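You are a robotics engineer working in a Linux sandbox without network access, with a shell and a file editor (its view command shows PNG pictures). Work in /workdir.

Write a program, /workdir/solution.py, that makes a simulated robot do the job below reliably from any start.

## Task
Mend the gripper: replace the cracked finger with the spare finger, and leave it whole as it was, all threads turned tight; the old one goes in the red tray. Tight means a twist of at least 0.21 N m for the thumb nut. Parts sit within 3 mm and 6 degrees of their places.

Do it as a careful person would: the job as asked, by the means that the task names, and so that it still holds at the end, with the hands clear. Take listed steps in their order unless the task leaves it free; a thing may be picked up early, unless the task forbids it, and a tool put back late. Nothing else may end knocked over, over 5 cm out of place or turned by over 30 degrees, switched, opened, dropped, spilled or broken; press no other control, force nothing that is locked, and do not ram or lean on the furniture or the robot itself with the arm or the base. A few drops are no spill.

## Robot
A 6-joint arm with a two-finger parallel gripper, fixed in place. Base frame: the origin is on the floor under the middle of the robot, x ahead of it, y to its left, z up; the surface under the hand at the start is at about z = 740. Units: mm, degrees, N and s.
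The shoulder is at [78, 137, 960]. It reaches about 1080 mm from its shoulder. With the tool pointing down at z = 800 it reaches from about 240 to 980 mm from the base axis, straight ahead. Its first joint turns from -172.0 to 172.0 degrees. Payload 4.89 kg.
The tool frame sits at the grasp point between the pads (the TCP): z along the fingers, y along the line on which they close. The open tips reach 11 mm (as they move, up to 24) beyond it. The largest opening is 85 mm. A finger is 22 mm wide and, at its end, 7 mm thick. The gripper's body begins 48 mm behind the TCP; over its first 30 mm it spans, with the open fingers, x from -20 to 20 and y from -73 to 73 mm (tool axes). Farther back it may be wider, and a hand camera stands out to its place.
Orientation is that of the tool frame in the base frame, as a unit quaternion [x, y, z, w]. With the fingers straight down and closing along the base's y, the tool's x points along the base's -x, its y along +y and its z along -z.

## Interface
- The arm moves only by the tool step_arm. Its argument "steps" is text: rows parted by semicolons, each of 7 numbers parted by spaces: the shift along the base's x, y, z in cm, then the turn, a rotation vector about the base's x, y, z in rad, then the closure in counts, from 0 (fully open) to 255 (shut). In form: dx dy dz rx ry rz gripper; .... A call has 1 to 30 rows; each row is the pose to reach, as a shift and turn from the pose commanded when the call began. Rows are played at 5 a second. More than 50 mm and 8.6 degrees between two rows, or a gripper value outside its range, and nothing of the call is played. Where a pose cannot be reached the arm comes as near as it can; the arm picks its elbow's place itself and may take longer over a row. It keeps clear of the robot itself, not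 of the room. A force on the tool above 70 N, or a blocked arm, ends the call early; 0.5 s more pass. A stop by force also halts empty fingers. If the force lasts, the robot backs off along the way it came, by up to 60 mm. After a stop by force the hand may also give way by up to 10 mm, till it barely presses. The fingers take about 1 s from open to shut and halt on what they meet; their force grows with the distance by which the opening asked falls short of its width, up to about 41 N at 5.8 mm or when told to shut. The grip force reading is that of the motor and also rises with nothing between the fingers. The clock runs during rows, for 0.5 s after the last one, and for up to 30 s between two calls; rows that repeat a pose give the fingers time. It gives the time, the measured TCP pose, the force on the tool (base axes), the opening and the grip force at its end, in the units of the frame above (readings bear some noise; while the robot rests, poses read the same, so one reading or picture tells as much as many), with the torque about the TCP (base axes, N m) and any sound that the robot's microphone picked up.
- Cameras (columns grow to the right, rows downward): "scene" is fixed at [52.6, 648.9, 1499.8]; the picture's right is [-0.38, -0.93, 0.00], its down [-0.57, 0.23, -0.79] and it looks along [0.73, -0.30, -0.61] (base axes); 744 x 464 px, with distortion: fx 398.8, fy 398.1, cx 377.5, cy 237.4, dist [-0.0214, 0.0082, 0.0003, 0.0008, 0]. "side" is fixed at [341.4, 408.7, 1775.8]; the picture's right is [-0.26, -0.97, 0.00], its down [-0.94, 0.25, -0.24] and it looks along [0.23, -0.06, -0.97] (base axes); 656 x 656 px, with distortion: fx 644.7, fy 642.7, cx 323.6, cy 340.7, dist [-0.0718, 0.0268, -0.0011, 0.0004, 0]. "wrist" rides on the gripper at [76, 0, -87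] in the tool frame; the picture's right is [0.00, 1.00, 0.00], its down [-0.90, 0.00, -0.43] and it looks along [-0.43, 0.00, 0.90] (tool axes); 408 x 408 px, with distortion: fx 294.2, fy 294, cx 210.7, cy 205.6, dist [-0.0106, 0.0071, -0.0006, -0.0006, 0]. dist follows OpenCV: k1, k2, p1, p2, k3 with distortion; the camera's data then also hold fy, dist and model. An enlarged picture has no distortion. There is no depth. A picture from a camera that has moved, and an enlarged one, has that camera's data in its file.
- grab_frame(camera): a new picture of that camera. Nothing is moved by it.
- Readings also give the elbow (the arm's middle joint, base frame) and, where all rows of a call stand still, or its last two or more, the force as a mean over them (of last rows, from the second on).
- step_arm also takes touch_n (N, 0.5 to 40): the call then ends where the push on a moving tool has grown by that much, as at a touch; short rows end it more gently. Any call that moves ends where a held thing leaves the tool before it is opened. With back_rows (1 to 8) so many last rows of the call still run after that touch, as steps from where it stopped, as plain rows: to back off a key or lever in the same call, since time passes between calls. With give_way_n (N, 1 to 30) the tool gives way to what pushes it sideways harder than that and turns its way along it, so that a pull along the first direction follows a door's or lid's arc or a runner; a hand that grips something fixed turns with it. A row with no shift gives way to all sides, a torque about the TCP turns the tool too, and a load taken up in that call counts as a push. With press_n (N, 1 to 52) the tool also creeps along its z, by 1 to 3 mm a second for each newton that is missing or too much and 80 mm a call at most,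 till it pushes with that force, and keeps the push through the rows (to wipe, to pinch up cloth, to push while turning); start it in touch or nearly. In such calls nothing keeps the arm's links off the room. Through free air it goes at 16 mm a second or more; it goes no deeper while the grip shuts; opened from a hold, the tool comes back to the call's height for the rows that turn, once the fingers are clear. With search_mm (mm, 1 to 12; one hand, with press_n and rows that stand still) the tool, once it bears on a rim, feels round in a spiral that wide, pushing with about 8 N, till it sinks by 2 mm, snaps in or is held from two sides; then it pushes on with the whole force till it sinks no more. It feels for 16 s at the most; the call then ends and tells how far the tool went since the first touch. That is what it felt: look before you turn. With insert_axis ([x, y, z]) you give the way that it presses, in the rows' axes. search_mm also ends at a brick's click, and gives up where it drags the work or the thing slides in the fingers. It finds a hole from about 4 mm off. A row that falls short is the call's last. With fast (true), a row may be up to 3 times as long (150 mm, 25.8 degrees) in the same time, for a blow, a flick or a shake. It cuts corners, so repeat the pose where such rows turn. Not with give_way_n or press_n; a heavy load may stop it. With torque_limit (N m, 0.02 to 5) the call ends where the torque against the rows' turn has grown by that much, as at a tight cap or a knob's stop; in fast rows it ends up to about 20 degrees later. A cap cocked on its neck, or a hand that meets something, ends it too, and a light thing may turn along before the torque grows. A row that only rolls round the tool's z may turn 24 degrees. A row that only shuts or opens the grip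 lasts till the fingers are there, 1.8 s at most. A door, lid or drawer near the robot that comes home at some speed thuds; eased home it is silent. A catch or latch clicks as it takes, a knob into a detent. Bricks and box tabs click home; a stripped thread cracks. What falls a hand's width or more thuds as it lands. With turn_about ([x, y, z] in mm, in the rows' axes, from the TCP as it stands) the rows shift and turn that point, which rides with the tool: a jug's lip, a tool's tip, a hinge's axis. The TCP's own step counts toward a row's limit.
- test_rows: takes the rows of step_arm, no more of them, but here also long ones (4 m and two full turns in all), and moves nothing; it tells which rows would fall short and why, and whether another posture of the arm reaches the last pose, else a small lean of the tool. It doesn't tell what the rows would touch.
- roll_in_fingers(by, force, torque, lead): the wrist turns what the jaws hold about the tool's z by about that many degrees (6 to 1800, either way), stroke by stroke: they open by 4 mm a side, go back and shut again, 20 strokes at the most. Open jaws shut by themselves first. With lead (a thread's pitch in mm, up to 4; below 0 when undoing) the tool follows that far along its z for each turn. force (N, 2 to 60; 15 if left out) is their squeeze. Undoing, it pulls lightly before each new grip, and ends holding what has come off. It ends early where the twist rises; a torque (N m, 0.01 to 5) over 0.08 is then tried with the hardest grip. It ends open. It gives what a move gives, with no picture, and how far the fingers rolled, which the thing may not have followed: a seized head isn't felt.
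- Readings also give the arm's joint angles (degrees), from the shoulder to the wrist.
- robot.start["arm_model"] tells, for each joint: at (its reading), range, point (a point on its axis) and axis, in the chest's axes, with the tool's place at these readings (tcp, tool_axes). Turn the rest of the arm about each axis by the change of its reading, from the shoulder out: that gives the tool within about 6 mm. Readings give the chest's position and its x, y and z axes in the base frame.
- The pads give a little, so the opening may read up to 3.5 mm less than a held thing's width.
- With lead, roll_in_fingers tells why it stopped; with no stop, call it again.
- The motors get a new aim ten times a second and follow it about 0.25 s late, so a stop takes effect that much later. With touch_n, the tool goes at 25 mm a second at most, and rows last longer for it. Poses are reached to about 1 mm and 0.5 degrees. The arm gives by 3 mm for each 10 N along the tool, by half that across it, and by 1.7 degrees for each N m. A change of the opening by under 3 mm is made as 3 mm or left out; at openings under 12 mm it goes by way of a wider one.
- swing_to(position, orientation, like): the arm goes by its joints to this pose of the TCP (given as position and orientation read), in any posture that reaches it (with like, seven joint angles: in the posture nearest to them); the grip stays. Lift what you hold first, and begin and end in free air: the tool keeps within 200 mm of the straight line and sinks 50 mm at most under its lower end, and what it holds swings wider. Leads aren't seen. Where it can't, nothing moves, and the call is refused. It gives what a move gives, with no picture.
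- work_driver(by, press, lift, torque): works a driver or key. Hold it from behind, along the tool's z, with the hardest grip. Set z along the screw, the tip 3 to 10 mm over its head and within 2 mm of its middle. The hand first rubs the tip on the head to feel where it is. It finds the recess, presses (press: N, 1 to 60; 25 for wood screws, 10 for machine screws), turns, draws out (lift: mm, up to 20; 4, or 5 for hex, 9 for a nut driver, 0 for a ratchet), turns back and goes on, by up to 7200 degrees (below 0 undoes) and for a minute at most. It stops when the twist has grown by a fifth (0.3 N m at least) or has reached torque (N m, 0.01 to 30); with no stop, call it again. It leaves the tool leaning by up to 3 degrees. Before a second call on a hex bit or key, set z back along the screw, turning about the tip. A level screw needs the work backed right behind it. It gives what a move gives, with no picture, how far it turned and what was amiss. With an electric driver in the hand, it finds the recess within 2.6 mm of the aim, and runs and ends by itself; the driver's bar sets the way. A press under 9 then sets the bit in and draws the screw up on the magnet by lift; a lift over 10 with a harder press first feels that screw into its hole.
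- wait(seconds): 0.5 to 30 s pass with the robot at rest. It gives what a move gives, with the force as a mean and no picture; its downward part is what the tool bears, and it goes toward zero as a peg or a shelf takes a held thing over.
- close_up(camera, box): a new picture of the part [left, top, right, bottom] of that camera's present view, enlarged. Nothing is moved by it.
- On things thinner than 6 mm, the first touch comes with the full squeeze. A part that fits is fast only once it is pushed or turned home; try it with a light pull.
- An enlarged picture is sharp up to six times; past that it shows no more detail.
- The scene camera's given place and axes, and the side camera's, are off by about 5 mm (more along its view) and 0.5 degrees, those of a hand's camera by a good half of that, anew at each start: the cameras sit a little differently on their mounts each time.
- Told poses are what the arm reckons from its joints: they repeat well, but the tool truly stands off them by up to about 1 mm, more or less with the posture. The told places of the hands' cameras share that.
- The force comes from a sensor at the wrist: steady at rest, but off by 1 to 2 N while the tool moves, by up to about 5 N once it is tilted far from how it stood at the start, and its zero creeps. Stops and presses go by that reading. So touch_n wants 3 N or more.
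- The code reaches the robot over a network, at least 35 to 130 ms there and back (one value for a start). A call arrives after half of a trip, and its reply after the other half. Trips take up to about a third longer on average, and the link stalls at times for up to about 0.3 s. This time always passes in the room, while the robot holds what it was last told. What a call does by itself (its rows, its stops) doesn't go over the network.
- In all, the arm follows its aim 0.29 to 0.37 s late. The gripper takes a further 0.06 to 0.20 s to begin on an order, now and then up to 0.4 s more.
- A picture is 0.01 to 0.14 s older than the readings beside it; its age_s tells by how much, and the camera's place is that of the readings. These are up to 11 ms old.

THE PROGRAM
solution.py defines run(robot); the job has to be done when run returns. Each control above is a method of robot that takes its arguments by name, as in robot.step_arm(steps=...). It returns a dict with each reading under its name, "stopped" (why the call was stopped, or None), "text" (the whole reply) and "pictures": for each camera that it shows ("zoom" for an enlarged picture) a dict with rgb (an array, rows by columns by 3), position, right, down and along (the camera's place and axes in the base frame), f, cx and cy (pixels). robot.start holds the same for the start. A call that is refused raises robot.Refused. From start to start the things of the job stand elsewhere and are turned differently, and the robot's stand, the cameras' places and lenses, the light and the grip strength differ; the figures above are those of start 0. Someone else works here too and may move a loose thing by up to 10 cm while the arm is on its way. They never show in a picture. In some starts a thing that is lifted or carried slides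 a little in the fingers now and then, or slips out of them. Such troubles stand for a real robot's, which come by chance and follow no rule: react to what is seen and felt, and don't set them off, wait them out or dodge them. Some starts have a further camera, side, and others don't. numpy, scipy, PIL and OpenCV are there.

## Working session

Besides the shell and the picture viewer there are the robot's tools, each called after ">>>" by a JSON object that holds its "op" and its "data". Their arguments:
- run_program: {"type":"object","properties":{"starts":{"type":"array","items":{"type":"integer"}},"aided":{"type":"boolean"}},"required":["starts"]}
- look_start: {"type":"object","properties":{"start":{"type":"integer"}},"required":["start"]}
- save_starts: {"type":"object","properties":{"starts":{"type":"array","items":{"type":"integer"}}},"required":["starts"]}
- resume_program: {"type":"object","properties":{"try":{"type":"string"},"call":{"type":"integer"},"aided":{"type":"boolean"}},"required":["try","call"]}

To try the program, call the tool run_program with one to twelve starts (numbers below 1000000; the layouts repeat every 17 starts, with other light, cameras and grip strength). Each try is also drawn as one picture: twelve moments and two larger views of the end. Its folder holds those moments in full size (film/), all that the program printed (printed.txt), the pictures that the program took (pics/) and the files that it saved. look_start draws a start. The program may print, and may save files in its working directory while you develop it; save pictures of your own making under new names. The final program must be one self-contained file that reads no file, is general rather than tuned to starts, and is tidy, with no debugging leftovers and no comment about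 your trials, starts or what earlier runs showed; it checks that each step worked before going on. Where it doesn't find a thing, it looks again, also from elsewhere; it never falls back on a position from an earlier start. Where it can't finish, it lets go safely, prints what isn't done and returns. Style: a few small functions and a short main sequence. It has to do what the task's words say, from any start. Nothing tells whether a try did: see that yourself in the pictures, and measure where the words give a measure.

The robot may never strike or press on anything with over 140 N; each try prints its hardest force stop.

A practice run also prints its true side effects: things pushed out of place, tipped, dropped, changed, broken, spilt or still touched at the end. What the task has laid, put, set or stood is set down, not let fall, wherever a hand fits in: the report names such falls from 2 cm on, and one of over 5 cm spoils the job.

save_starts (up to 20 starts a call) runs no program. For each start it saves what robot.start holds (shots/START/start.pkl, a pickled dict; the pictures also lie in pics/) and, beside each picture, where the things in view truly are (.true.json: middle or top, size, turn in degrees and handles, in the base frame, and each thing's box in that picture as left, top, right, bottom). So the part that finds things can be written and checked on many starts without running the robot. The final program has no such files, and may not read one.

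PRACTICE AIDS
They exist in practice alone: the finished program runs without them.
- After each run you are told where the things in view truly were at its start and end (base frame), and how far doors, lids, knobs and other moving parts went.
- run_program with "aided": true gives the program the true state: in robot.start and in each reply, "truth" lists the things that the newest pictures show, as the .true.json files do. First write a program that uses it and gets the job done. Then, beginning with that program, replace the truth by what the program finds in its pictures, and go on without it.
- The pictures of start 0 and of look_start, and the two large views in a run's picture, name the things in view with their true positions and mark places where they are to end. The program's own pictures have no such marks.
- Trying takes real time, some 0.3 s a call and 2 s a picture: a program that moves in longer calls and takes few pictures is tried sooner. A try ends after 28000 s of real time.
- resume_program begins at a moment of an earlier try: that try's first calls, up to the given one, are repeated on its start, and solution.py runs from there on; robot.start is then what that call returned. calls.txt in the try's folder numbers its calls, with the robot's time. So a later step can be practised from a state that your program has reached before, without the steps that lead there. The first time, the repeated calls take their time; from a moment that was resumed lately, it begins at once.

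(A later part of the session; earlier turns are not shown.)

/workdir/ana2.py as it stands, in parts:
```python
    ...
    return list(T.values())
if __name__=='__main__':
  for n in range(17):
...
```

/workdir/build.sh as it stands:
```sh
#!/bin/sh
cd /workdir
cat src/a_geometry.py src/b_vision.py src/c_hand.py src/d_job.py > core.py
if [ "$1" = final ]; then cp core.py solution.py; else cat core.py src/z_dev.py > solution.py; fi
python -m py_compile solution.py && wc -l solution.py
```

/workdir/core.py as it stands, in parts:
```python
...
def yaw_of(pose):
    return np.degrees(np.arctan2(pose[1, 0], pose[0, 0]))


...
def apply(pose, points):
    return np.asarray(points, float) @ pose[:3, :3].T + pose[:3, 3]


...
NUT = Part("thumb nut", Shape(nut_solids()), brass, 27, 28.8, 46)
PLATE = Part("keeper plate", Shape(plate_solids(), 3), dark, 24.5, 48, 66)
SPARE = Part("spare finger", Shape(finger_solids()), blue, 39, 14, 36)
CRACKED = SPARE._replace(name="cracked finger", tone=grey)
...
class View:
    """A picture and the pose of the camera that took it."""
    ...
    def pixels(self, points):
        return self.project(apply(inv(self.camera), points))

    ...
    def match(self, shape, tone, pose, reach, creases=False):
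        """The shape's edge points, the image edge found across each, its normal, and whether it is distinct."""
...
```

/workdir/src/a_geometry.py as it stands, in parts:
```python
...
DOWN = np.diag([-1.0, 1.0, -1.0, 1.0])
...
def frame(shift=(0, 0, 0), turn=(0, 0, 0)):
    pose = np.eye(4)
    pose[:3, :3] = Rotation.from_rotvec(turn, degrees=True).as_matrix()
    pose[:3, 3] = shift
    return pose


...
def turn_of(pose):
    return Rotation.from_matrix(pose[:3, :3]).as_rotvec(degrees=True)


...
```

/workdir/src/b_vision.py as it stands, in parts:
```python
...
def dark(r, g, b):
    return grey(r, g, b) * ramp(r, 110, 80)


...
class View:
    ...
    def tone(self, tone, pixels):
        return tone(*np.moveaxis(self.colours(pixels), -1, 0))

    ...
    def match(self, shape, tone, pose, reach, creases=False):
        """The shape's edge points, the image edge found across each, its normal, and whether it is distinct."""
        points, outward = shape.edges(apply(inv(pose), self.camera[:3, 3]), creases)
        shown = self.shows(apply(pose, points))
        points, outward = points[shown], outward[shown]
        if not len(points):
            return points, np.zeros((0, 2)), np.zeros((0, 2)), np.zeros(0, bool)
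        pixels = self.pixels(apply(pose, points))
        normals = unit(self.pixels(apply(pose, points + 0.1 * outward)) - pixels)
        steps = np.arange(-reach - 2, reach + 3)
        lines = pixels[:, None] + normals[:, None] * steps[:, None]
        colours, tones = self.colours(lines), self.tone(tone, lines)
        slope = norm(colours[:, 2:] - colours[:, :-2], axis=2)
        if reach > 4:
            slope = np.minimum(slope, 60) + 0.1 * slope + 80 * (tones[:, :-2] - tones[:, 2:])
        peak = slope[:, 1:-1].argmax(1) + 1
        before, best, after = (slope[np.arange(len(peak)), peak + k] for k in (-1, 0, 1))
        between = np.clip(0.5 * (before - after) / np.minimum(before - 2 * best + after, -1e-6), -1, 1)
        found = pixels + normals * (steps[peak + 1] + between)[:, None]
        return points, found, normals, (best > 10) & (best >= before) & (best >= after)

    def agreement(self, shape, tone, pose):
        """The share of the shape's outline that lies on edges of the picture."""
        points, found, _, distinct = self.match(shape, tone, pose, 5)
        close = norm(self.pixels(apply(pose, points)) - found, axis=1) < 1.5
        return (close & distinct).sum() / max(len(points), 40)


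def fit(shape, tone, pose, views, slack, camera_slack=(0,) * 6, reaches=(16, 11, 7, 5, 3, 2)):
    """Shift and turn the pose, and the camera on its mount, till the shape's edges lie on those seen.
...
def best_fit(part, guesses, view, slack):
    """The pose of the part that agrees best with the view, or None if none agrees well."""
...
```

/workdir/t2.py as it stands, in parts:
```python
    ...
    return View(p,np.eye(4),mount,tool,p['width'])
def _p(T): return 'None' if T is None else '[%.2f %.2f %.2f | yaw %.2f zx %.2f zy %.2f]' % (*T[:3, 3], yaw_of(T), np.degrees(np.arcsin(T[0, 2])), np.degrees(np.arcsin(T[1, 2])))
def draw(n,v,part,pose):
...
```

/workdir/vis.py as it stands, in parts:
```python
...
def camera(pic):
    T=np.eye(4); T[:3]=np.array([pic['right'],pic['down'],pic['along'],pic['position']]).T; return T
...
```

```bash
cd /workdir/runs/011_start2; cut -c1-230 log.txt | head -90; echo ...; cut -c1-230 log.txt | tail -62 | head -40
```

```text
>> find_rail [] real 0
1 t3 find_rail/swing/move r8  [588.20 298.00 349.90 | yaw 0.00 zx -0.00 zy 0.00] F[-0.5, 0.1, -0.6] M[0.0, -0.06, 0.01] w85.1 g0  
2 grab_frame run/find_rail/look
<< find_rail 65
>> calibrate [] real 3
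3 grab_frame run/calibrate/look
4 t7 calibrate/travel/move r13  [178.53 -0.33 205.80 | yaw 90.00 zx 0.00 zy -0.00] F[-1.0, 0.4, 0.4] M[-0.06, -0.14, 0.02] w85.1 g0  
5 close_up run/calibrate/look
6 t11 calibrate/travel/move r15  [178.33 0.37 151.30 | yaw -0.08 zx 0.16 zy 0.32] F[0.0, 0.4, 0.6] M[-0.05, 0.01, 0.0] w85.1 g0  
7 close_up run/calibrate/look
8 t16 calibrate/travel/move r20  [178.33 3.17 150.80 | yaw 148.67 zx 0.20 zy 0.11] F[-0.4, -0.3, 0.0] M[0.01, -0.06, 0.02] w85.1 g0  
9 t18 calibrate/travel/move r6  [178.03 4.27 150.70 | yaw -179.84 zx 0.16 zy 0.32] F[-0.4, -0.1, 0.2] M[0.02, -0.08, 0.01] w85.1 g0  
10 close_up run/calibrate/look
11 t23 calibrate/travel/move r19  [-177.57 3.47 151.10 | yaw -179.84 zx 0.08 zy 0.08] F[0.0, -0.3, 0.3] M[0.03, 0.03, 0.02] w85.1 g0  
12 close_up run/calibrate/look
13 t28 calibrate/travel/move r20  [-177.47 3.37 151.30 | yaw 31.33 zx -0.26 zy 0.01] F[-1.6, 0.8, 0.2] M[-0.12, -0.22, 0.03] w85.1 g0  
14 t30 calibrate/travel/move r6  [-177.67 3.67 151.10 | yaw 0.00 zx -0.24 zy 0.08] F[-0.3, -0.1, 0.1] M[0.0, -0.03, -0.01] w85.1 g0  
15 close_up run/calibrate/look
16 t34 calibrate/travel/move r15  [-177.77 3.27 205.70 | yaw 90.23 zx -0.00 zy 0.11] F[-0.8, 0.3, -0.3] M[-0.04, -0.1, 0.02] w85.1 g0  
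17 close_up run/calibrate/look
<< calibrate None
   origin [639.45 300.98 740.00 | yaw -89.99 zx 0.00 zy 0.00] mount [0.23 3.59 0.73] [ 0.04  0.01 -0.06]
>> parking_places [] real 34
18 t38 survey/travel/move r15  [-189.97 -199.80 270.20 | yaw 0.15 zx -0.24 zy -0.08] F[-0.4, 0.5, -0.9] M[-0.04, -0.05, -0.01] w85.1 g0  
19 grab_frame parking_places/survey/look
20 t43 survey/travel/move r17  [-0.58 -229.75 269.60 | yaw 89.99 zx -0.11 zy -0.11] F[-0.7, 0.0, -0.2] M[0.02, -0.1, 0.03] w85.1 g0  
21 grab_frame parking_places/survey/look
22 t48 survey/travel/move r17  [189.63 -200.49 269.80 | yaw 179.82 zx 0.00 zy 0.32] F[-0.7, 0.1, -0.2] M[-0.01, -0.09, 0.01] w85.1 g0  
23 grab_frame parking_places/survey/look
<< parking_places [array([   0., -250.,    0.]), array([-100., -120.,    0.]), array([ 100., -120.,    0.])]
>> unscrew ['[-178.00 0.00 66.00 | yaw 180.00 zx 0.00 zy 0.00]'] real 46
24 t50 move_part/unscrew/move r1  [189.63 -200.49 269.80 | yaw 179.82 zx 0.00 zy 0.32] F[-0.8, 0.6, 0.0] M[-0.07, -0.11, 0.01] w40.3 g0  
25 t54 unscrew/travel/move r18  [-178.02 -0.01 151.20 | yaw 179.82 zx -0.00 zy 0.00] F[-0.8, 0.4, 0.1] M[-0.07, -0.12, 0.03] w40.3 g0  
26 close_up unscrew/measure/look
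    fit thumb nut [-177.75 0.00 66.00 | yaw 180.00 zx 0.00 zy 0.00] agree 0.64 (0.0s) truth centre [-177.02    0.59   75.  ] yaw -0 tilt 0 z [66. 84.]
>> grasp ['thumb nut', '[-177.75 0.00 66.00 | yaw 180.00 zx 0.00 zy 0.00]'] real 52
27 t56 grasp/align/move r4  [-178.12 -0.01 120.90 | yaw -179.69 zx -0.00 zy 0.00] F[0.3, -0.1, 0.4] M[-0.01, 0.04, 0.01] w40.3 g0  
28 t57 grasp/align/move r2  [-177.12 0.39 120.90 | yaw 179.82 zx -0.00 zy 0.00] F[-0.1, -0.2, 0.0] M[0.02, 0.0, 0.01] w40.3 g0  
29 t59 unscrew/grasp/move r6 {'touch_n': 8} [-177.12 0.19 93.20 | yaw 179.82 zx -0.00 zy 0.00] F[0.0, -0.3, -0.1] M[0.03, -0.01, 0.03] w40.3 g0  
30 t60 unscrew/grasp/move r2  [-177.12 0.39 93.00 | yaw 179.82 zx -0.00 zy 0.00] F[1.2, -0.2, 0.0] M[0.02, -0.03, 0.02] w30.0 g37  
<< grasp None
31 t65 move_part/unscrew/move r13  [-177.12 0.49 93.50 | yaw -124.20 zx 0.11 zy -0.03] F[-0.2, 0.4, -6.7] M[-0.03, -0.17, 0.0] w29.1 g34  
32 t66 move_part/unscrew/move r1  [-177.12 0.49 93.50 | yaw -124.20 zx 0.11 zy -0.03] F[-1.1, -0.1, 0.2] M[-0.09, -0.04, 0.0] w29.1 g34  
33 t71 move_part/unscrew/move r15  [-176.92 0.59 94.40 | yaw -124.09 zx -0.11 zy 0.03] F[4.2, -0.5, -4.3] M[0.04, -0.1, 0.01] w29.1 g34  
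34 t72 move_part/unscrew/move r1  [-176.92 0.59 94.40 | yaw -123.95 zx -0.14 zy -0.08] F[3.5, -1.4, -0.4] M[0.02, -0.06, 0.03] w29.1 g34  
35 t77 move_part/unscrew/move r15  [-176.72 0.79 94.20 | yaw -123.95 zx -0.03 zy -0.11] F[5.0, 0.0, -6.3] M[0.07, -0.08, -0.02] w29.1 g36  
36 t78 move_part/unscrew/move r1  [-176.72 0.79 94.20 | yaw -123.95 zx -0.18 zy -0.19] F[3.5, -1.2, 0.4] M[0.06, -0.02, 0.0] w29.1 g36  
37 t83 move_part/unscrew/move r15  [-177.62 -0.11 95.20 | yaw -124.20 zx -0.18 zy -0.19] F[-0.8, 0.0, -4.0] M[-0.03, 0.0, -0.01] w27.7 g32  
38 t84 move_part/unscrew/move r1  [-177.62 -0.11 95.20 | yaw -124.20 zx -0.18 zy -0.19] F[-1.3, -0.6, -0.1] M[0.01, -0.02, 0.03] w27.7 g32  
39 t89 move_part/unscrew/move r15  [-177.02 0.49 95.00 | yaw -124.09 zx 0.04 zy -0.25] F[2.9, 1.2, -6.1] M[0.1, -0.47, -0.01] w30.0 g36  
40 t90 move_part/unscrew/move r1  [-177.02 0.49 95.00 | yaw -124.09 zx 0.04 zy -0.25] F[2.4, 0.5, -0.1] M[0.07, -0.29, -0.01] w30.0 g36  
41 t95 move_part/unscrew/move r15  [-177.02 0.59 95.30 | yaw -123.84 zx -0.11 zy 0.03] F[4.7, -0.5, -6.2] M[0.01, -0.12, -0.03] w28.0 g30  
42 t96 move_part/unscrew/move r1  [-177.02 0.59 95.30 | yaw -123.84 zx -0.00 zy 0.00] F[2.8, -1.4, 0.1] M[0.0, -0.14, -0.03] w28.0 g31  
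43 t102 move_part/unscrew/move r15  [-177.22 0.19 96.10 | yaw -124.31 zx 0.14 zy 0.08] F[0.4, 0.2, -7.4] M[-0.01, -0.11, 0.01] w30.0 g37  
44 t103 move_part/unscrew/move r1  [-177.22 0.19 96.10 | yaw -124.31 zx 0.14 zy 0.08] F[-1.2, -0.2, 0.2] M[-0.07, -0.05, 0.03] w30.0 g37  
45 t108 move_part/unscrew/move r15  [-177.42 0.39 96.40 | yaw -124.20 zx 0.07 zy 0.22] F[-0.1, -0.1, -4.9] M[0.03, -0.08, -0.01] w27.7 g30  
46 t109 move_part/unscrew/move r1  [-177.42 0.39 96.40 | yaw -124.31 zx 0.07 zy 0.22] F[-1.1, -0.6, 0.0] M[0.0, -0.05, -0.01] w27.7 g30  
47 t114 move_part/unscrew/move r15  [-177.12 0.59 96.20 | yaw -124.09 zx 0.03 zy 0.11] F[4.4, 0.3, -6.5] M[-0.1, -0.12, -0.01] w30.0 g35  
48 t115 move_part/unscrew/move r1  [-177.12 0.59 96.20 | yaw -123.95 zx -0.08 zy 0.14] F[2.9, -0.7, -0.3] M[-0.12, -0.08, -0.01] w30.0 g36  
49 t119 move_part/unscrew/move r15  [-176.92 0.69 97.40 | yaw -123.95 zx 0.11 zy -0.03] F[4.2, -1.2, -6.1] M[0.13, -0.24, -0.02] w27.7 g30  
50 t120 move_part/unscrew/move r1  [-176.92 0.59 97.40 | yaw -123.95 zx 0.19 zy -0.18] F[3.1, -1.9, 0.4] M[0.1, -0.17, -0.01] w27.7 g30  
51 t126 move_part/unscrew/move r15  [-176.92 0.69 97.30 | yaw -123.95 zx 0.22 zy -0.07] F[5.7, -1.0, -6.4] M[0.05, -0.07, -0.03] w30.0 g36  
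52 t127 move_part/unscrew/move r1  [-176.92 0.69 97.30 | yaw -123.84 zx 0.19 zy -0.18] F[3.9, -1.6, 0.0] M[-0.04, -0.06, -0.02] w30.0 g36  
53 t132 move_part/unscrew/move r15  [-176.82 0.89 97.80 | yaw -123.98 zx -0.08 zy 0.14] F[4.0, -1.3, -6.6] M[0.07, -0.19, -0.02] w27.7 g30  
54 t134 move_part/unscrew/move r1  [-176.82 0.89 97.80 | yaw -123.98 zx -0.08 zy 0.14] F[2.0, -2.6, -0.3] M[0.06, -0.19, -0.01] w27.7 g30  
55 t139 move_part/unscrew/move r15  [-177.22 0.29 98.30 | yaw -124.20 zx 0.14 zy 0.08] F[-0.4, 0.1, -7.9] M[0.01, -0.21, -0.02] w30.0 g37  
56 t140 move_part/unscrew/move r1  [-177.22 0.39 98.20 | yaw -124.20 zx 0.14 zy 0.08] F[-1.2, -0.7, -0.3] M[-0.01, -0.04, 0.0] w30.0 g36  
57 t145 move_part/unscrew/move r15  [-177.12 0.39 98.70 | yaw -123.98 zx 0.14 zy 0.08] F[0.7, -0.5, -7.0] M[0.06, -0.06, -0.04] w27.7 g30  
58 t146 move_part/unscrew/move r1  [-177.12 0.39 98.70 | yaw -124.09 zx 0.14 zy 0.08] F[-1.0, -1.0, 0.7] M[0.04, -0.02, -0.04] w27.7 g29  
59 t150 move_part/unscrew/move r15  [-176.82 0.69 99.00 | yaw -123.84 zx 0.04 zy -0.25] F[5.2, 0.4, -6.3] M[-0.05, -0.1, -0.02] w30.0 g36  
60 t151 move_part/unscrew/move r1  [-176.82 0.69 99.00 | yaw -123.84 zx 0.04 zy -0.25] F[3.9, -0.8, 0.4] M[-0.06, -0.03, -0.02] w30.0 g36  
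61 t156 move_part/unscrew/move r15  [-176.72 0.79 99.30 | yaw -123.98 zx 0.19 zy -0.18] F[5.8, -0.1, -6.0] M[-0.06, -0.09, -0.02] w27.7 g30  
62 t158 move_part/unscrew/move r1  [-176.72 0.79 99.30 | yaw -123.98 zx 0.19 zy -0.18] F[3.5, -1.2, 0.5] M[-0.08, -0.12, -0.02] w27.7 g29  
63 t163 move_part/unscrew/move r15  [-176.62 0.99 100.00 | yaw -123.98 zx -0.08 zy 0.14] F[3.6, -1.2, -6.2] M[0.05, -0.2, -0.02] w30.0 g37  
64 t164 move_part/unscrew/move r1  [-176.62 0.89 100.00 | yaw -123.98 zx -0.11 zy 0.03] F[2.0, -1.6, -0.2] M[-0.06, -0.19, -0.02] w30.0 g37  
65 t169 move_part/unscrew/move r15  [-176.62 0.79 100.50 | yaw -123.95 zx 0.11 zy -0.03] F[5.5, -0.8, -5.8] M[0.02, -0.11, -0.02] w27.7 g30  
66 t170 move_part/unscrew/move r1  [-176.62 0.79 100.50 | yaw -123.95 zx 0.22 zy -0.07] F[4.2, -2.0, 0.1] M[0.08, -0.09, -0.01] w27.7 g30  
67 t175 move_part/unscrew/move r15  [-176.82 0.59 100.50 | yaw -124.09 zx 0.22 zy -0.07] F[4.8, -1.3, -5.9] M[0.09, -0.19, 0.0] w30.0 g36  
68 t176 move_part/unscrew/move r1  [-176.82 0.59 100.50 | yaw -123.98 zx 0.22 zy -0.07] F[3.3, -2.1, 0.2] M[0.07, -0.18, 0.01] w30.0 g36  
69 t182 move_part/unscrew/move r15  [-177.52 0.39 103.80 | yaw -123.98 zx -0.00 zy 0.00] F[0.3, -0.3, -0.5] M[0.04, 0.06, 0.0] w27.7 g30  
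70 t183 move_part/unscrew/move r4 {'touch_n': 8} [-177.42 0.19 116.10 | yaw -124.09 zx -0.03 zy -0.11] F[-0.8, -0.7, -0.2] M[0.11, -0.1, 0.01] w27.7 g30  
<< unscrew None
>> set_down ['thumb nut', '[-100.00 -120.00 0.00 | yaw 180.00 zx 0.00 zy 0.00]', '', ''] real 204
71 t187 carry/travel/move r14  [-99.45 -119.83 151.00 | yaw 179.99 zx -0.16 zy 0.00] F[-1.4, 0.1, 0.1] M[-0.01, -0.21, 0.02] w27.7 g30  
>> in_hand ['thumb nut'] real 207
72 close_up in_hand/measure/look
    fit thumb nut [-100.91 -120.13 122.72 | yaw 179.99 zx 0.71 zy -0.04] agree 0.95 (0.0s) truth centre [-100.05 -119.43  133.  ] yaw 22 tilt 0 z [124. 142.]
<< in_hand [-1.54 0.30 28.28 | yaw 0.00 zx -0.87 zy -0.04]
73 t189 move_part/set_down/move r6  [-98.65 -119.63 46.60 | yaw 179.99 zx -0.65 zy 0.00] F[-0.3, 0.1, -0.8] M[-0.02, -0.05, 0.02] w27.7 g30  
>> in_hand ['thumb nut'] real 211
...
122 t322 move_part/unscrew/move r15  [178.78 0.31 100.70 | yaw 55.91 zx -0.17 zy -0.55] F[1.1, -3.7, -7.2] M[0.04, -0.17, -0.02] w27.7 g30  
123 t323 move_part/unscrew/move r1  [178.78 0.21 100.70 | yaw 55.91 zx -0.06 zy -0.58] F[-0.5, -3.0, -0.2] M[-0.03, -0.1, 0.0] w27.7 g30  
124 t328 move_part/unscrew/move r15  [178.88 0.41 101.00 | yaw 55.80 zx 0.04 zy -0.25] F[1.6, -3.6, -7.2] M[0.03, -0.15, -0.01] w30.0 g36  
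125 t329 move_part/unscrew/move r1  [178.88 0.31 101.00 | yaw 55.80 zx 0.12 zy -0.40] F[-1.0, -3.6, -0.2] M[0.06, -0.2, -0.01] w30.0 g36  
126 t334 move_part/unscrew/move r15  [178.48 0.21 103.60 | yaw 56.27 zx -0.17 zy -0.55] F[2.5, -1.8, -1.8] M[-0.06, -0.17, 0.0] w27.7 g30  
127 t336 move_part/unscrew/move r4 {'touch_n': 8} [177.57 -0.59 115.80 | yaw 56.16 zx -0.10 zy -0.33] F[-0.6, -0.7, -0.6] M[0.1, -0.08, 0.0] w27.7 g30  
<< unscrew None
>> set_down ['thumb nut', '[100.00 -120.00 0.00 | yaw 0.00 zx 0.00 zy 0.00]', '', ''] real 407
128 t340 carry/travel/move r14  [99.75 -120.77 151.30 | yaw 0.15 zx -0.24 zy -0.08] F[-1.0, 0.1, -0.8] M[-0.03, -0.16, 0.01] w27.7 g30  
>> in_hand ['thumb nut'] real 412
129 close_up in_hand/measure/look
    fit thumb nut [99.29 -121.25 122.95 | yaw 0.15 zx -1.04 zy -0.17] agree 0.88 (0.0s) truth centre [  99.95 -120.47  133.  ] yaw 22 tilt 0 z [123. 142.]
<< in_hand [0.58 -0.52 28.35 | yaw -0.00 zx -0.80 zy 0.08]
130 t342 move_part/set_down/move r6  [100.45 -119.77 46.80 | yaw 0.15 zx 0.41 zy -0.24] F[-0.8, 0.3, 0.3] M[-0.05, -0.12, 0.02] w27.7 g29  
>> in_hand ['thumb nut'] real 415
131 close_up in_hand/measure/look
    fit thumb nut [99.71 -120.35 17.97 | yaw 0.15 zx -0.07 zy -0.35] agree 0.84 (0.4s) truth centre [  99.95 -119.47   28.  ] yaw 22 tilt 1 z [19. 37.]
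<< in_hand [0.54 -0.70 28.83 | yaw -0.00 zx -0.48 zy 0.10]
132 t343 set_down/align/move r2  [101.25 -119.17 38.80 | yaw -0.34 zx 0.57 zy 0.40] F[-0.5, -0.7, -0.4] M[0.05, -0.08, 0.02] w27.7 g30  
133 t345 set_down/align/move r2  [100.65 -119.57 38.50 | yaw 0.31 zx 0.81 zy -0.16] F[-0.3, -0.3, -0.9] M[0.03, -0.02, 0.03] w27.7 g30  
134 t347 move_part/set_down/move r7 {'touch_n': 5} [100.65 -119.37 28.00 | yaw 0.31 zx 0.81 zy -0.16] F[0.3, -0.3, 0.4] M[0.03, -0.02, 0.02] w27.7 g30 STOP stopped in row 7: the force on the tool changed by as much as was asked; t
>> in_hand ['thumb nut'] real 421
135 close_up in_hand/measure/look
    fit thumb nut [99.58 -120.25 -0.88 | yaw 0.31 zx 0.12 zy -0.31] agree 0.79 (0.4s) truth centre [  99.95 -119.47    9.  ] yaw 22 tilt 1 z [ 0. 19.]
<< in_hand [0.67 -0.95 28.89 | yaw -0.00 zx -0.69 zy 0.15]
<< set_down None
136 t350 run/release/move r6  [100.45 -119.37 72.80 | yaw 0.31 zx 0.81 zy -0.16] F[-1.2, 0.1, 0.0] M[-0.04, -0.2, -0.01] w45.1 g0  
137 t351 run/run/move r1  [100.45 -119.37 72.70 | yaw 0.31 zx 0.81 zy -0.16] F[-0.5, 0.5, 0.0] M[-0.08, -0.11, -0.01] w65.2 g0  
138 t356 run/travel/move r23  [17.16 -78.45 151.10 | yaw 148.65 zx -0.10 zy -0.06] F[-0.6, 0.0, 0.5] M[-0.01, -0.08, 0.03] w65.2 g0  
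139 t359 run/travel/move r8  [0.38 0.05 151.90 | yaw 179.66 zx 0.32 zy -0.00] F[-0.5, 0.0, 0.2] M[-0.03, -0.08, 0.02] w65.2 g0  
>> grasp ['keeper plate', '[0.00 0.00 62.00 | yaw 180.00 zx 0.00 zy 0.00]'] real 429
140 t360 grasp/align/move r2  [-0.62 -0.35 141.70 | yaw -179.85 zx -0.08 zy -0.24] F[-0.6, -0.1, 0.5] M[0.01, -0.08, 0.02] w65.2 g0  
141 t361 grasp/align/move r2  [0.28 0.05 141.50 | yaw -179.85 zx -0.08 zy -0.24] F[-0.6, 0.0, 0.2] M[0.0, -0.06, 0.02] w65.2 g0  
142 t364 move_part/grasp/move r12 {'touch_n': 8} [0.18 0.35 86.60 | yaw -179.85 zx -0.08 zy -0.24] F[-0.4, -0.4, 0.3] M[0.05, -0.05, 0.04] w65.2 g0  
143 t366 move_part/grasp/move r2  [0.28 0.25 86.70 | yaw -179.85 zx 0.32 zy 0.00] F[-1.1, -0.4, 0.7] M[0.31, -0.17, 0.01] w47.9 g34  
<< grasp None
>> set_down ['keeper plate', '[0.00 -250.00 0.00 | yaw 180.00 zx 0.00 zy 0.00]', '', ''] real 434
144 t369 carry/travel/move r11  [0.42 -249.95 148.00 | yaw -179.85 zx 0.24 zy 0.08] F[-0.8, -0.7, -1.7] M[0.08, -0.1, 0.01] w47.9 g34  
>> in_hand ['keeper plate'] real 437
145 grab_frame in_hand/measure/look
```

```bash
cd /workdir; cat > off.py <<'E'
from core import *
import pickle,sys,time,glob
np.set_printoptions(precision=2,suppress=True,linewidth=200)
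PARTS={p.name:p for p in (NUT,PLATE,SPARE,CRACKED)}
def _p(T): return 'None' if T is None else '[%.2f %.2f %.2f | yaw %.2f zx %.2f zy %.2f]' % (*T[:3, 3], yaw_of(T), np.degrees(np.arcsin(T[0, 2])), np.degrees(np.arcsin(T[1, 2])))
def rundir(r): return glob.glob(f'runs/{int(r):03d}_*')[0]
def load(r):
    d=rundir(r); L={v['n']:v for v in pickle.load(open(d+'/views.pkl','rb'))}
    for v in L.values(): v['dir']=d
    return L
def view(v,mount=None,origin=None):
    pic=dict(v['pic'],rgb=cv2.imread(v['dir']+'/x_%03d.png'%v['n'])[:,:,::-1].copy())
    o=v['origin'] if origin is None else origin
    V=View(pic,o,v['mount'] if mount is None else mount,inv(o)@v['origin']@v['tool'],v['width']); V.rgb=pic['rgb']; return V
def draw(V,part,pose,label='',size=612):
    k=size/V.rgb.shape[0]; im=cv2.resize(V.rgb[:,:,::-1],(size,size),interpolation=cv2.INTER_CUBIC)
    if pose is not None:
        pts,found,_,ok=V.match(part.shape,part.tone,pose,3,True)
        for u in V.pixels(apply(pose,pts)): cv2.circle(im,tuple((((u+.5)*k-.5)*8).astype(int)),8,(0,0,255),-1,cv2.LINE_AA,3)
    cv2.putText(im,label,(5,18),0,0.55,(0,255,255),2); return im
def sheet(ims,cols,path='v/a.png'):
    ims=list(ims)
    while len(ims)%cols: ims.append(ims[0]*0)
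    cv2.imwrite(path,np.vstack([np.hstack(ims[i:i+cols]) for i in range(0,len(ims),cols)]))
if __name__=='__main__':
    L=load(sys.argv[1]); size=int(sys.argv[2]); cols=int(sys.argv[3]); ims=[]
    for n in ([int(a) for a in sys.argv[4:]] or L):
        v=L[n]; V=view(v); f=v.get('fits',[None])[-1]
        ims.append(draw(V,f and PARTS[f['part']],f and (f['pose'] if f['pose'] is not None else f['guesses'][0]),'%d %s%s'%(n,v['who'].split('/')[0],' FAIL' if f and f['pose'] is None else ''),size))
    sheet(ims,cols)
E
python off.py 11 500 4 2 7 19 26 72 131 135 145
```

```text
(no output)
```

View /workdir/v/a.png

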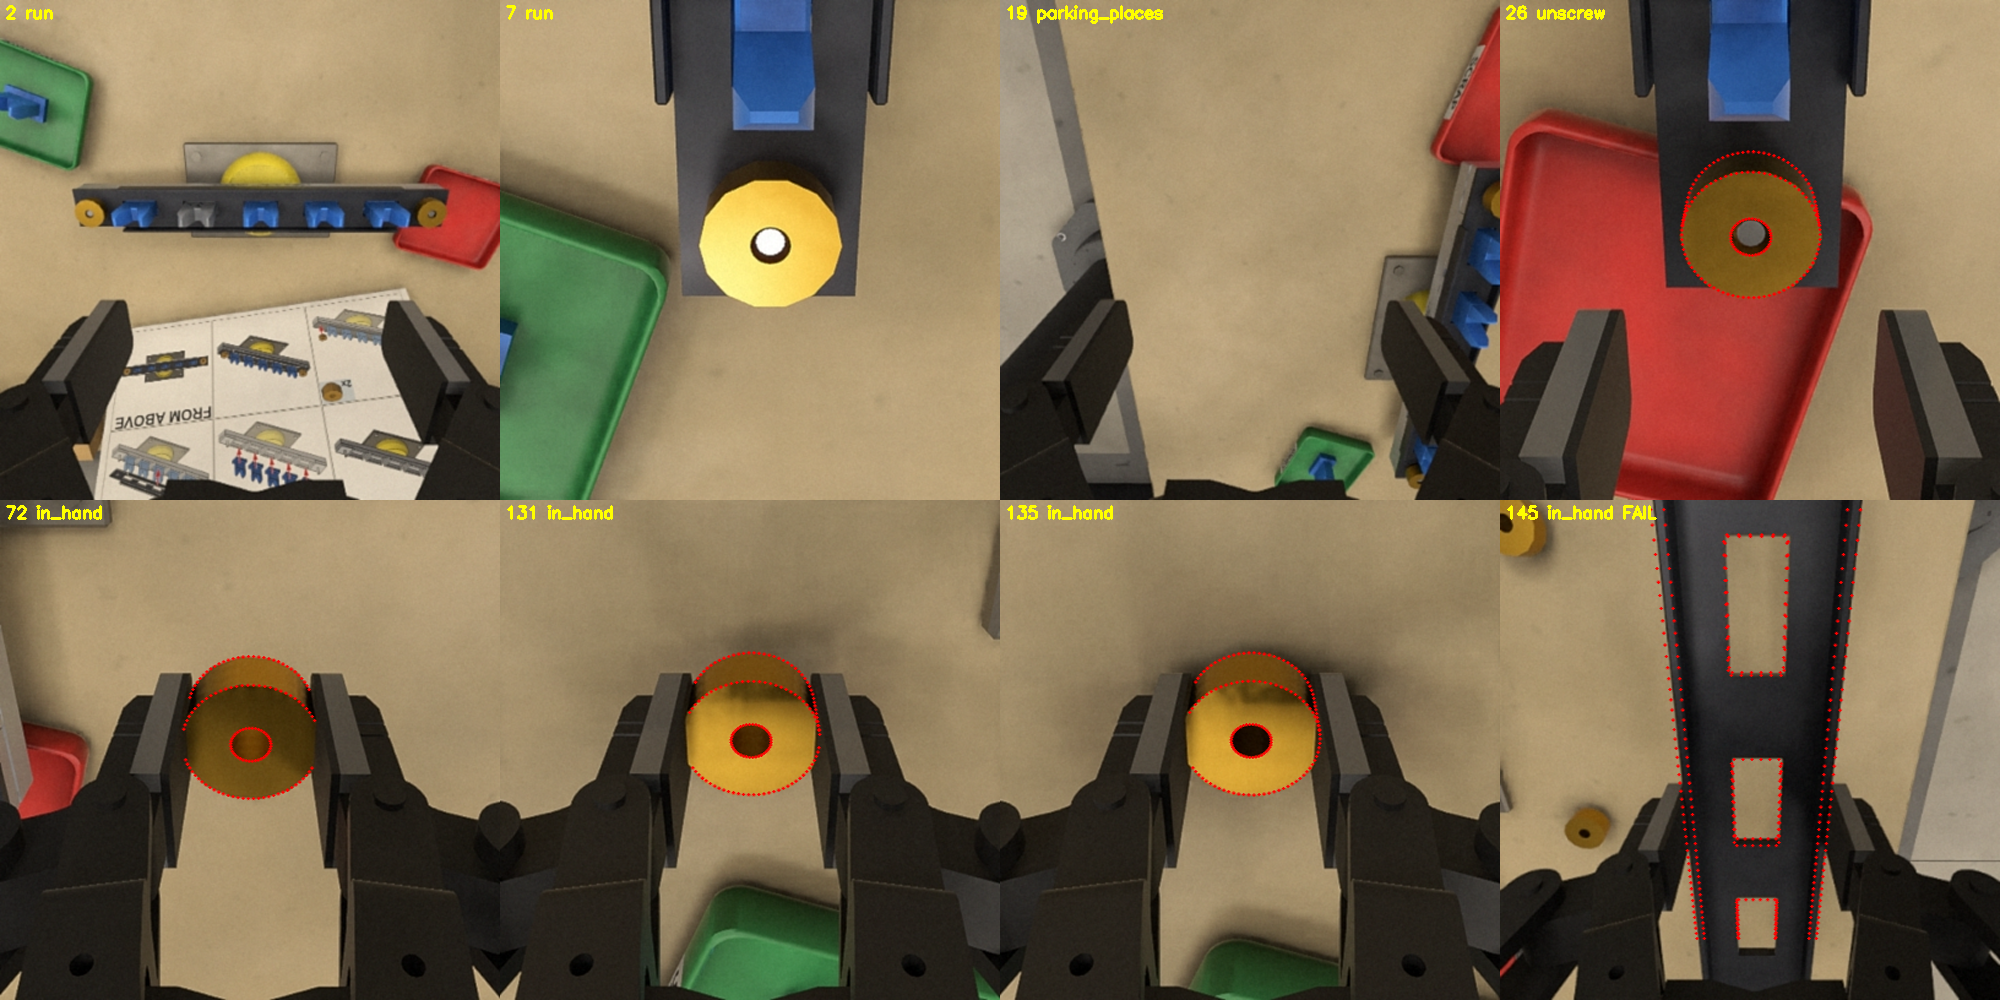

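```bash
cd /workdir; cat > t3.py <<'E'
from off import *
L=load(11); v=L[145]; V=view(v); f=v['fits'][0]
g=f['guesses'][0]
print(_p(g),V.agreement(PLATE.shape,PLATE.tone,g))
for re in ((16,),(16,11),(16,11,7),(16,11,7,5),(16,11,7,5,3,2),(5,3,2)):
    p,_=fit(PLATE.shape,PLATE.tone,g,[V],f['slack'],reaches=re); print(re,_p(p),V.agreement(PLATE.shape,PLATE.tone,p))
pts,found,n,ok=V.match(PLATE.shape,PLATE.tone,p,5)
d=((found-V.pixels(apply(p,pts)))*n).sum(1)
for m,name in ((abs(pts[:,1])>20,'rib'),((abs(pts[:,1])<20)&(abs(pts[:,1])>8.3),'side'),(abs(pts[:,1])<8.3,'end')): print(name,m.sum(),np.percentile(d[m],[10,50,90]),ok[m].mean())
print(V.image[100,135:165].astype(int).T)
sheet([draw(V,PLATE,p,'',1000),cv2.resize((np.dstack([dark(*np.moveaxis(V.image,-1,0))]*3)*255).astype(np.uint8),(1000,1000))],2)
E
python t3.py
```

```text
Traceback (most recent call last):
  File "/workdir/t3.py", line 4, in <module>
    print(_p(g),V.agreement(PLATE.shape,PLATE.tone,g))
          ^^
NameError: name '_p' is not defined. Did you mean: 'np'?
```

View /workdir/v/a.png

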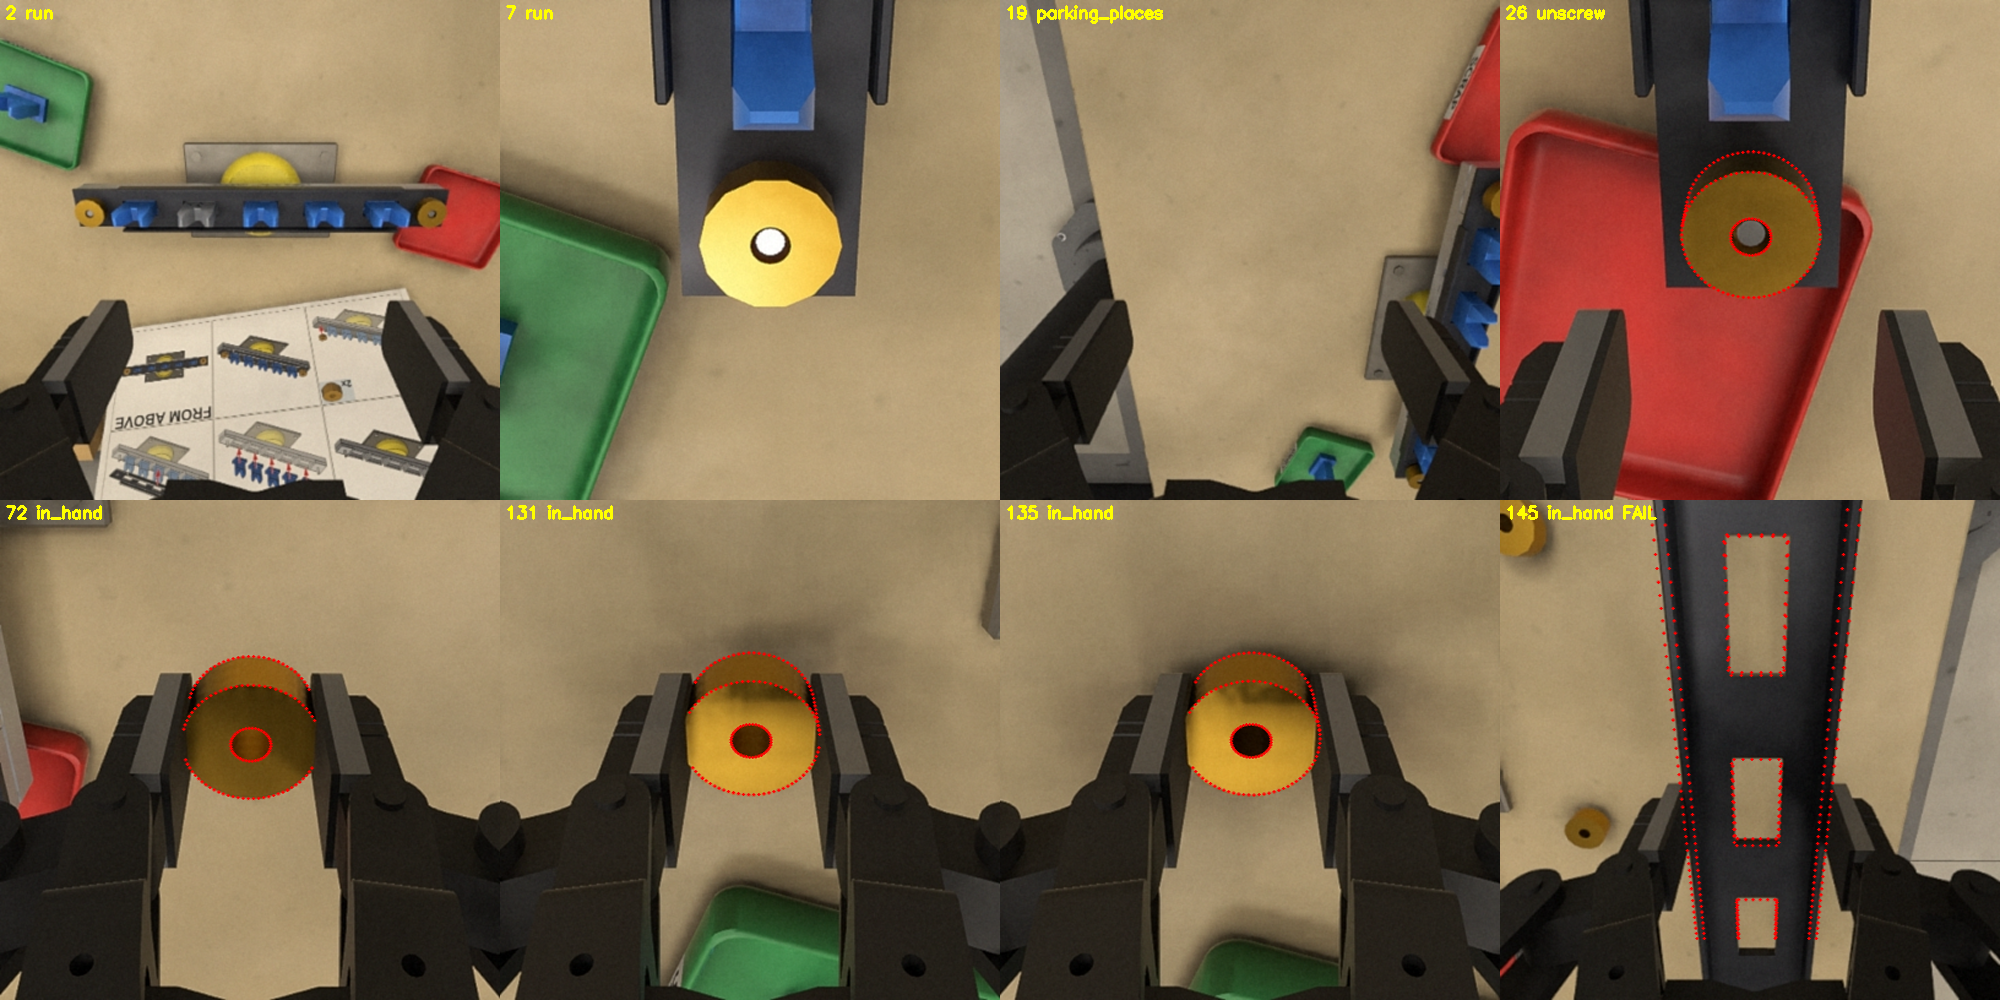

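```bash
cd /workdir; sed -i 's/_p(/pp(/g' off.py t3.py; python t3.py
```

```text
[0.31 -249.98 123.50 | yaw -179.85 zx 0.24 zy 0.08] 0.19270833333333334
(16,) [0.07 -250.15 121.17 | yaw 180.00 zx 0.25 zy 0.09] 0.5
(16, 11) [0.14 -250.15 120.82 | yaw 179.99 zx 0.17 zy 0.08] 0.5425531914893617
(16, 11, 7) [-0.14 -250.11 120.65 | yaw 179.97 zx 0.17 zy 0.07] 0.5425531914893617
(16, 11, 7, 5) [-0.27 -250.09 120.42 | yaw 179.96 zx 0.26 zy 0.06] 0.5425531914893617
(16, 11, 7, 5, 3, 2) [0.24 -250.18 122.61 | yaw -180.00 zx 0.29 zy 0.08] 0.11956521739130435
(5, 3, 2) [0.30 -250.18 122.66 | yaw -180.00 zx 0.24 zy 0.08] 0.09782608695652174
rib 90 [-2.25 -2.1  -1.32] 1.0
side 64 [-2.75 -2.18 -2.11] 1.0
end 30 [-4.52 -2.11 -0.81] 0.9666666666666667
[[88 65 68 70 70 69 59 42 33 26 22 21 21 20 22 27 31 34 36 39 43 47 51 55 59 62 64 66 67 66]
 [78 60 66 69 68 66 57 42 32 25 21 21 20 19 22 28 32 35 36 38 42 46 51 55 58 61 63 64 65 64]
 [62 53 63 68 68 67 59 43 34 27 22 22 22 21 23 28 32 35 37 39 42 46 51 54 58 61 64 65 66 66]]
```

```bash
cd /workdir; python - <<'E'
s=open('src/b_vision.py').read()
a=s.index("        steps = np.arange(-reach - 2"); b=s.index("    def agreement")
s=s[:a]+'''        steps = np.arange(-reach - 4, reach + 5)
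        lines = pixels[:, None] + normals[:, None] * steps[:, None]
        colours, tones = self.colours(lines), self.tone(tone, lines)
        slope = norm(colours[:, 4:-2] - colours[:, 2:-4], axis=2)
        appeal = slope if creases else np.sqrt(slope) * (0.3 + np.clip(tones[:, :-6] - tones[:, 6:], 0, 1))
        peaks = (slope[:, 1:-1] >= slope[:, :-2]) & (slope[:, 1:-1] >= slope[:, 2:]) & (slope[:, 1:-1] > 8)
        peak = (appeal[:, 1:-1] * peaks).argmax(1) + 1
        before, best, after = (slope[np.arange(len(peak)), peak + k] for k in (-1, 0, 1))
        between = np.clip(0.5 * (before - after) / np.minimum(before - 2 * best + after, -1e-6), -1, 1)
        return points, pixels + normals * (steps[peak + 3] + between)[:, None], normals, peaks.any(1)

'''+s[b:]
open('src/b_vision.py','w').write(s)
E
./build.sh; python t3.py | head -9; cat > refit.py <<'E'
from off import *
for r in sys.argv[1:]:
  L=load(r)
  for n,v in L.items():
    for f in v.get('fits',[]):
        V=view(v); part=PARTS[f['part']]; t=time.time(); p=best_fit(part,f['guesses'],V,f['slack'])
        print(r,n,v['who'].split('/')[0],part.name,pp(p),'%.2f'%V.agreement(part.shape,part.tone,f['guesses'][0] if p is None else p),'held',pp(None if p is None else inv(V.tool)@p@DOWN) if 'in_hand' in v['who'] else '', '%.1fs'%(time.time()-t))
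E
python refit.py 11
```

```text
863 solution.py
[0.31 -249.98 123.50 | yaw -179.85 zx 0.24 zy 0.08] 0.7291666666666666
(16,) [0.18 -250.18 122.71 | yaw 179.99 zx 0.10 zy 0.10] 0.9836065573770492
(16, 11) [0.21 -250.18 122.58 | yaw 180.00 zx 0.04 zy 0.10] 0.9836065573770492
(16, 11, 7) [0.25 -250.17 122.53 | yaw 179.99 zx 0.03 zy 0.10] 0.9836065573770492
(16, 11, 7, 5) [0.24 -250.17 122.53 | yaw 180.00 zx 0.05 zy 0.09] 0.9836065573770492
(16, 11, 7, 5, 3, 2) [0.28 -250.18 122.68 | yaw -179.99 zx 0.21 zy 0.08] 0.9782608695652174
(5, 3, 2) [0.28 -250.18 122.68 | yaw -179.99 zx 0.21 zy 0.08] 0.9782608695652174
rib 90 [-0.63 -0.37 -0.02] 0.9888888888888889
side 64 [-0.95 -0.71 -0.44] 1.0
11 26 unscrew thumb nut [-177.76 0.00 66.00 | yaw 180.00 zx 0.00 zy 0.00] 0.88 held  0.0s
11 72 in_hand thumb nut [-100.92 -120.12 122.72 | yaw 179.99 zx 0.70 zy -0.04] 0.92 held [-1.54 0.30 28.28 | yaw 0.00 zx -0.86 zy -0.04] 0.0s
11 74 in_hand thumb nut [-99.67 -119.75 18.34 | yaw 179.99 zx -0.02 zy -0.01] 0.92 held [-1.34 0.13 28.25 | yaw 0.00 zx -0.63 zy -0.01] 0.0s
11 78 in_hand thumb nut [-101.03 -120.19 -0.79 | yaw 179.99 zx 0.18 zy 0.01] 0.89 held [-1.94 0.53 28.27 | yaw 0.00 zx -0.91 zy -0.07] 0.0s
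11 83 unscrew thumb nut [177.87 0.02 66.00 | yaw 0.00 zx 0.00 zy 0.00] 0.86 held  0.0s
11 129 in_hand thumb nut [99.26 -121.25 122.96 | yaw 0.15 zx -0.96 zy -0.16] 0.95 held [0.61 -0.52 28.34 | yaw -0.00 zx -0.72 zy 0.08] 0.0s
11 131 in_hand thumb nut [99.70 -120.35 17.98 | yaw 0.15 zx -0.06 zy -0.35] 0.86 held [0.55 -0.70 28.83 | yaw -0.00 zx -0.47 zy 0.10] 0.0s
11 135 in_hand thumb nut [99.58 -120.25 -0.89 | yaw 0.31 zx 0.14 zy -0.31] 0.84 held [0.66 -0.95 28.90 | yaw -0.00 zx -0.67 zy 0.15] 0.4s
11 145 in_hand keeper plate [0.28 -250.18 122.68 | yaw -179.99 zx 0.21 zy 0.08] 0.98 held [-0.03 0.20 25.32 | yaw 0.14 zx 0.03 zy 0.00] 0.1s
```

```bash
cd /workdir; cat > t4.py <<'E'
from off import *
L=load(11)
s=pickle.load(open('shots/2/start.pkl','rb'))
tool = frame(s["position"], Rotation.from_quat(s["orientation"]).as_rotvec(degrees=True))
C=inv(tool)@View(s['pictures']['wrist'],np.eye(4)).camera; print(C, s['pictures']['wrist']['position'])
for n,v in L.items():
    V=view(v,mount=np.eye(4)); D=inv(V.tool)@V.camera@inv(C); print(n,v['who'][:20],D[:3,3],turn_of(D),v['pic']['position'],v['pic']['along'].tolist(),v['pic'].get('age_s'))
E
python t4.py; head -30 runs/011_start2/calls.txt | cut -c1-150 | tail -5
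```

```text
[[  0.    -0.9   -0.43  77.3 ]
 [  1.    -0.     0.     0.3 ]
 [ -0.    -0.43   0.9  -86.7 ]
 [  0.     0.     0.     1.  ]] [ 469.8   99.8 1208.9]
2 run/find_rail/look [-0.01 -0.22 -0.21] [ 0.   -0.01  0.01] [ 510.9  298.1 1176.8] [0.4309, 0.0014, -0.9024] 0.046
3 run/calibrate/look [-0.01 -0.49 -0.21] [-0.02 -0.01  0.01] [ 510.9  297.8 1176.8] [0.4309, 0.0017, -0.9024] 0.017
5 run/calibrate/look [-0.27  0.12 -0.18] [-0.01  0.02 -0.01] [ 558.5  123.1 1032.7] [0.4305, 0.0017, -0.9026] 0.034
7 run/calibrate/look [-0.05 -0.92 -0.19] [-0.   -0.    0.02] [636.2 199.9 978.4] [-0.0043, -0.4282, -0.9036] 0.015
10 run/calibrate/look [-1.52  0.39 -0.21] [0.13 0.08 0.08] [639.8  47.3 977.5] [-0.0051, 0.4321, -0.9018] 0.034
12 run/calibrate/look [-1.1  -0.02 -0.29] [ 0.12 -0.05  0.13] [639.  402.4 977.9] [-0.0011, 0.4329, -0.9014] 0.039
15 run/calibrate/look [ 0.08 -1.04 -0.02] [ 0.09  0.16 -0.02] [639.  556.4 977.7] [-0.0011, -0.4321, -0.9018] 0.031
17 run/calibrate/look [-0.37  0.22  0.1 ] [ 0.06 -0.04  0.06] [ 562.3  479.4 1032.4] [0.4295, 0.0017, -0.903] 0.019
19 parking_places/surve [ 0.1  -0.82  0.11] [0.09 0.11 0.01] [ 438.9  568.5 1096.6] [0.0024, -0.4329, -0.9014] 0.023
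21 parking_places/surve [ 0.09  0.06 -0.41] [-0.01  0.04  0.05] [ 332.2  302.1 1096.6] [0.432, -0.0006, -0.9019] 0.045
23 parking_places/surve [-1.   -0.13 -0.21] [ 0.11 -0.    0.03] [ 438.9   35.  1096.7] [-0.0034, 0.4308, -0.9024] 0.021
26 unscrew/measure/look [-1.12  0.1  -0.13] [ 0.06 -0.02  0.06] [638.6 402.8 978. ] [0.0012, 0.4311, -0.9023] 0.04
72 in_hand/measure/look [-1.13  0.12 -0.15] [ 0.14 -0.12  0.05] [518.9 324.3 977.9] [0.0011, 0.4301, -0.9028] 0.042
74 in_hand/measure/look [-1.12 -0.08 -0.07] [0.06 0.06 0.06] [519.4 324.5 874.3] [-0.0, 0.4196, -0.9077] 0.017
78 in_hand/measure/look [-1.48  0.35 -0.23] [ 0.12 -0.07  0.06] [519.  325.6 855.3] [-0.0004, 0.4203, -0.9074] 0.023
83 unscrew/measure/look [ 0.16 -0.93  0.1 ] [0.05 0.14 0.01] [638.5 199.8 977.8] [-0.0019, -0.426, -0.9047] 0.025
129 in_hand/measure/look [ 0.06 -0.83 -0.24] [0.06 0.15 0.05] [518.  278.7 978.1] [0.0026, -0.4323, -0.9017] 0.039
131 in_hand/measure/look [ 0.09 -1.   -0.01] [0.12 0.11 0.07] [518.7 277.1 874.2] [0.0041, -0.4226, -0.9063] 0.024
135 in_hand/measure/look [ 0.22 -1.28  0.15] [0.15 0.05 0.09] [518.8 276.5 855.7] [0.0033, -0.4172, -0.9089] 0.041
145 in_hand/measure/look [-1.26  0.03 -0.12] [ 0.04 -0.06  0.04] [389.4 224.  974.4] [-0.0031, 0.4356, -0.9001] 0.021
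26 54.0 s close_up
27 55.6 s step_arm
28 56.8 s step_arm
29 58.8 s step_arm
30 60.4 s step_arm
```

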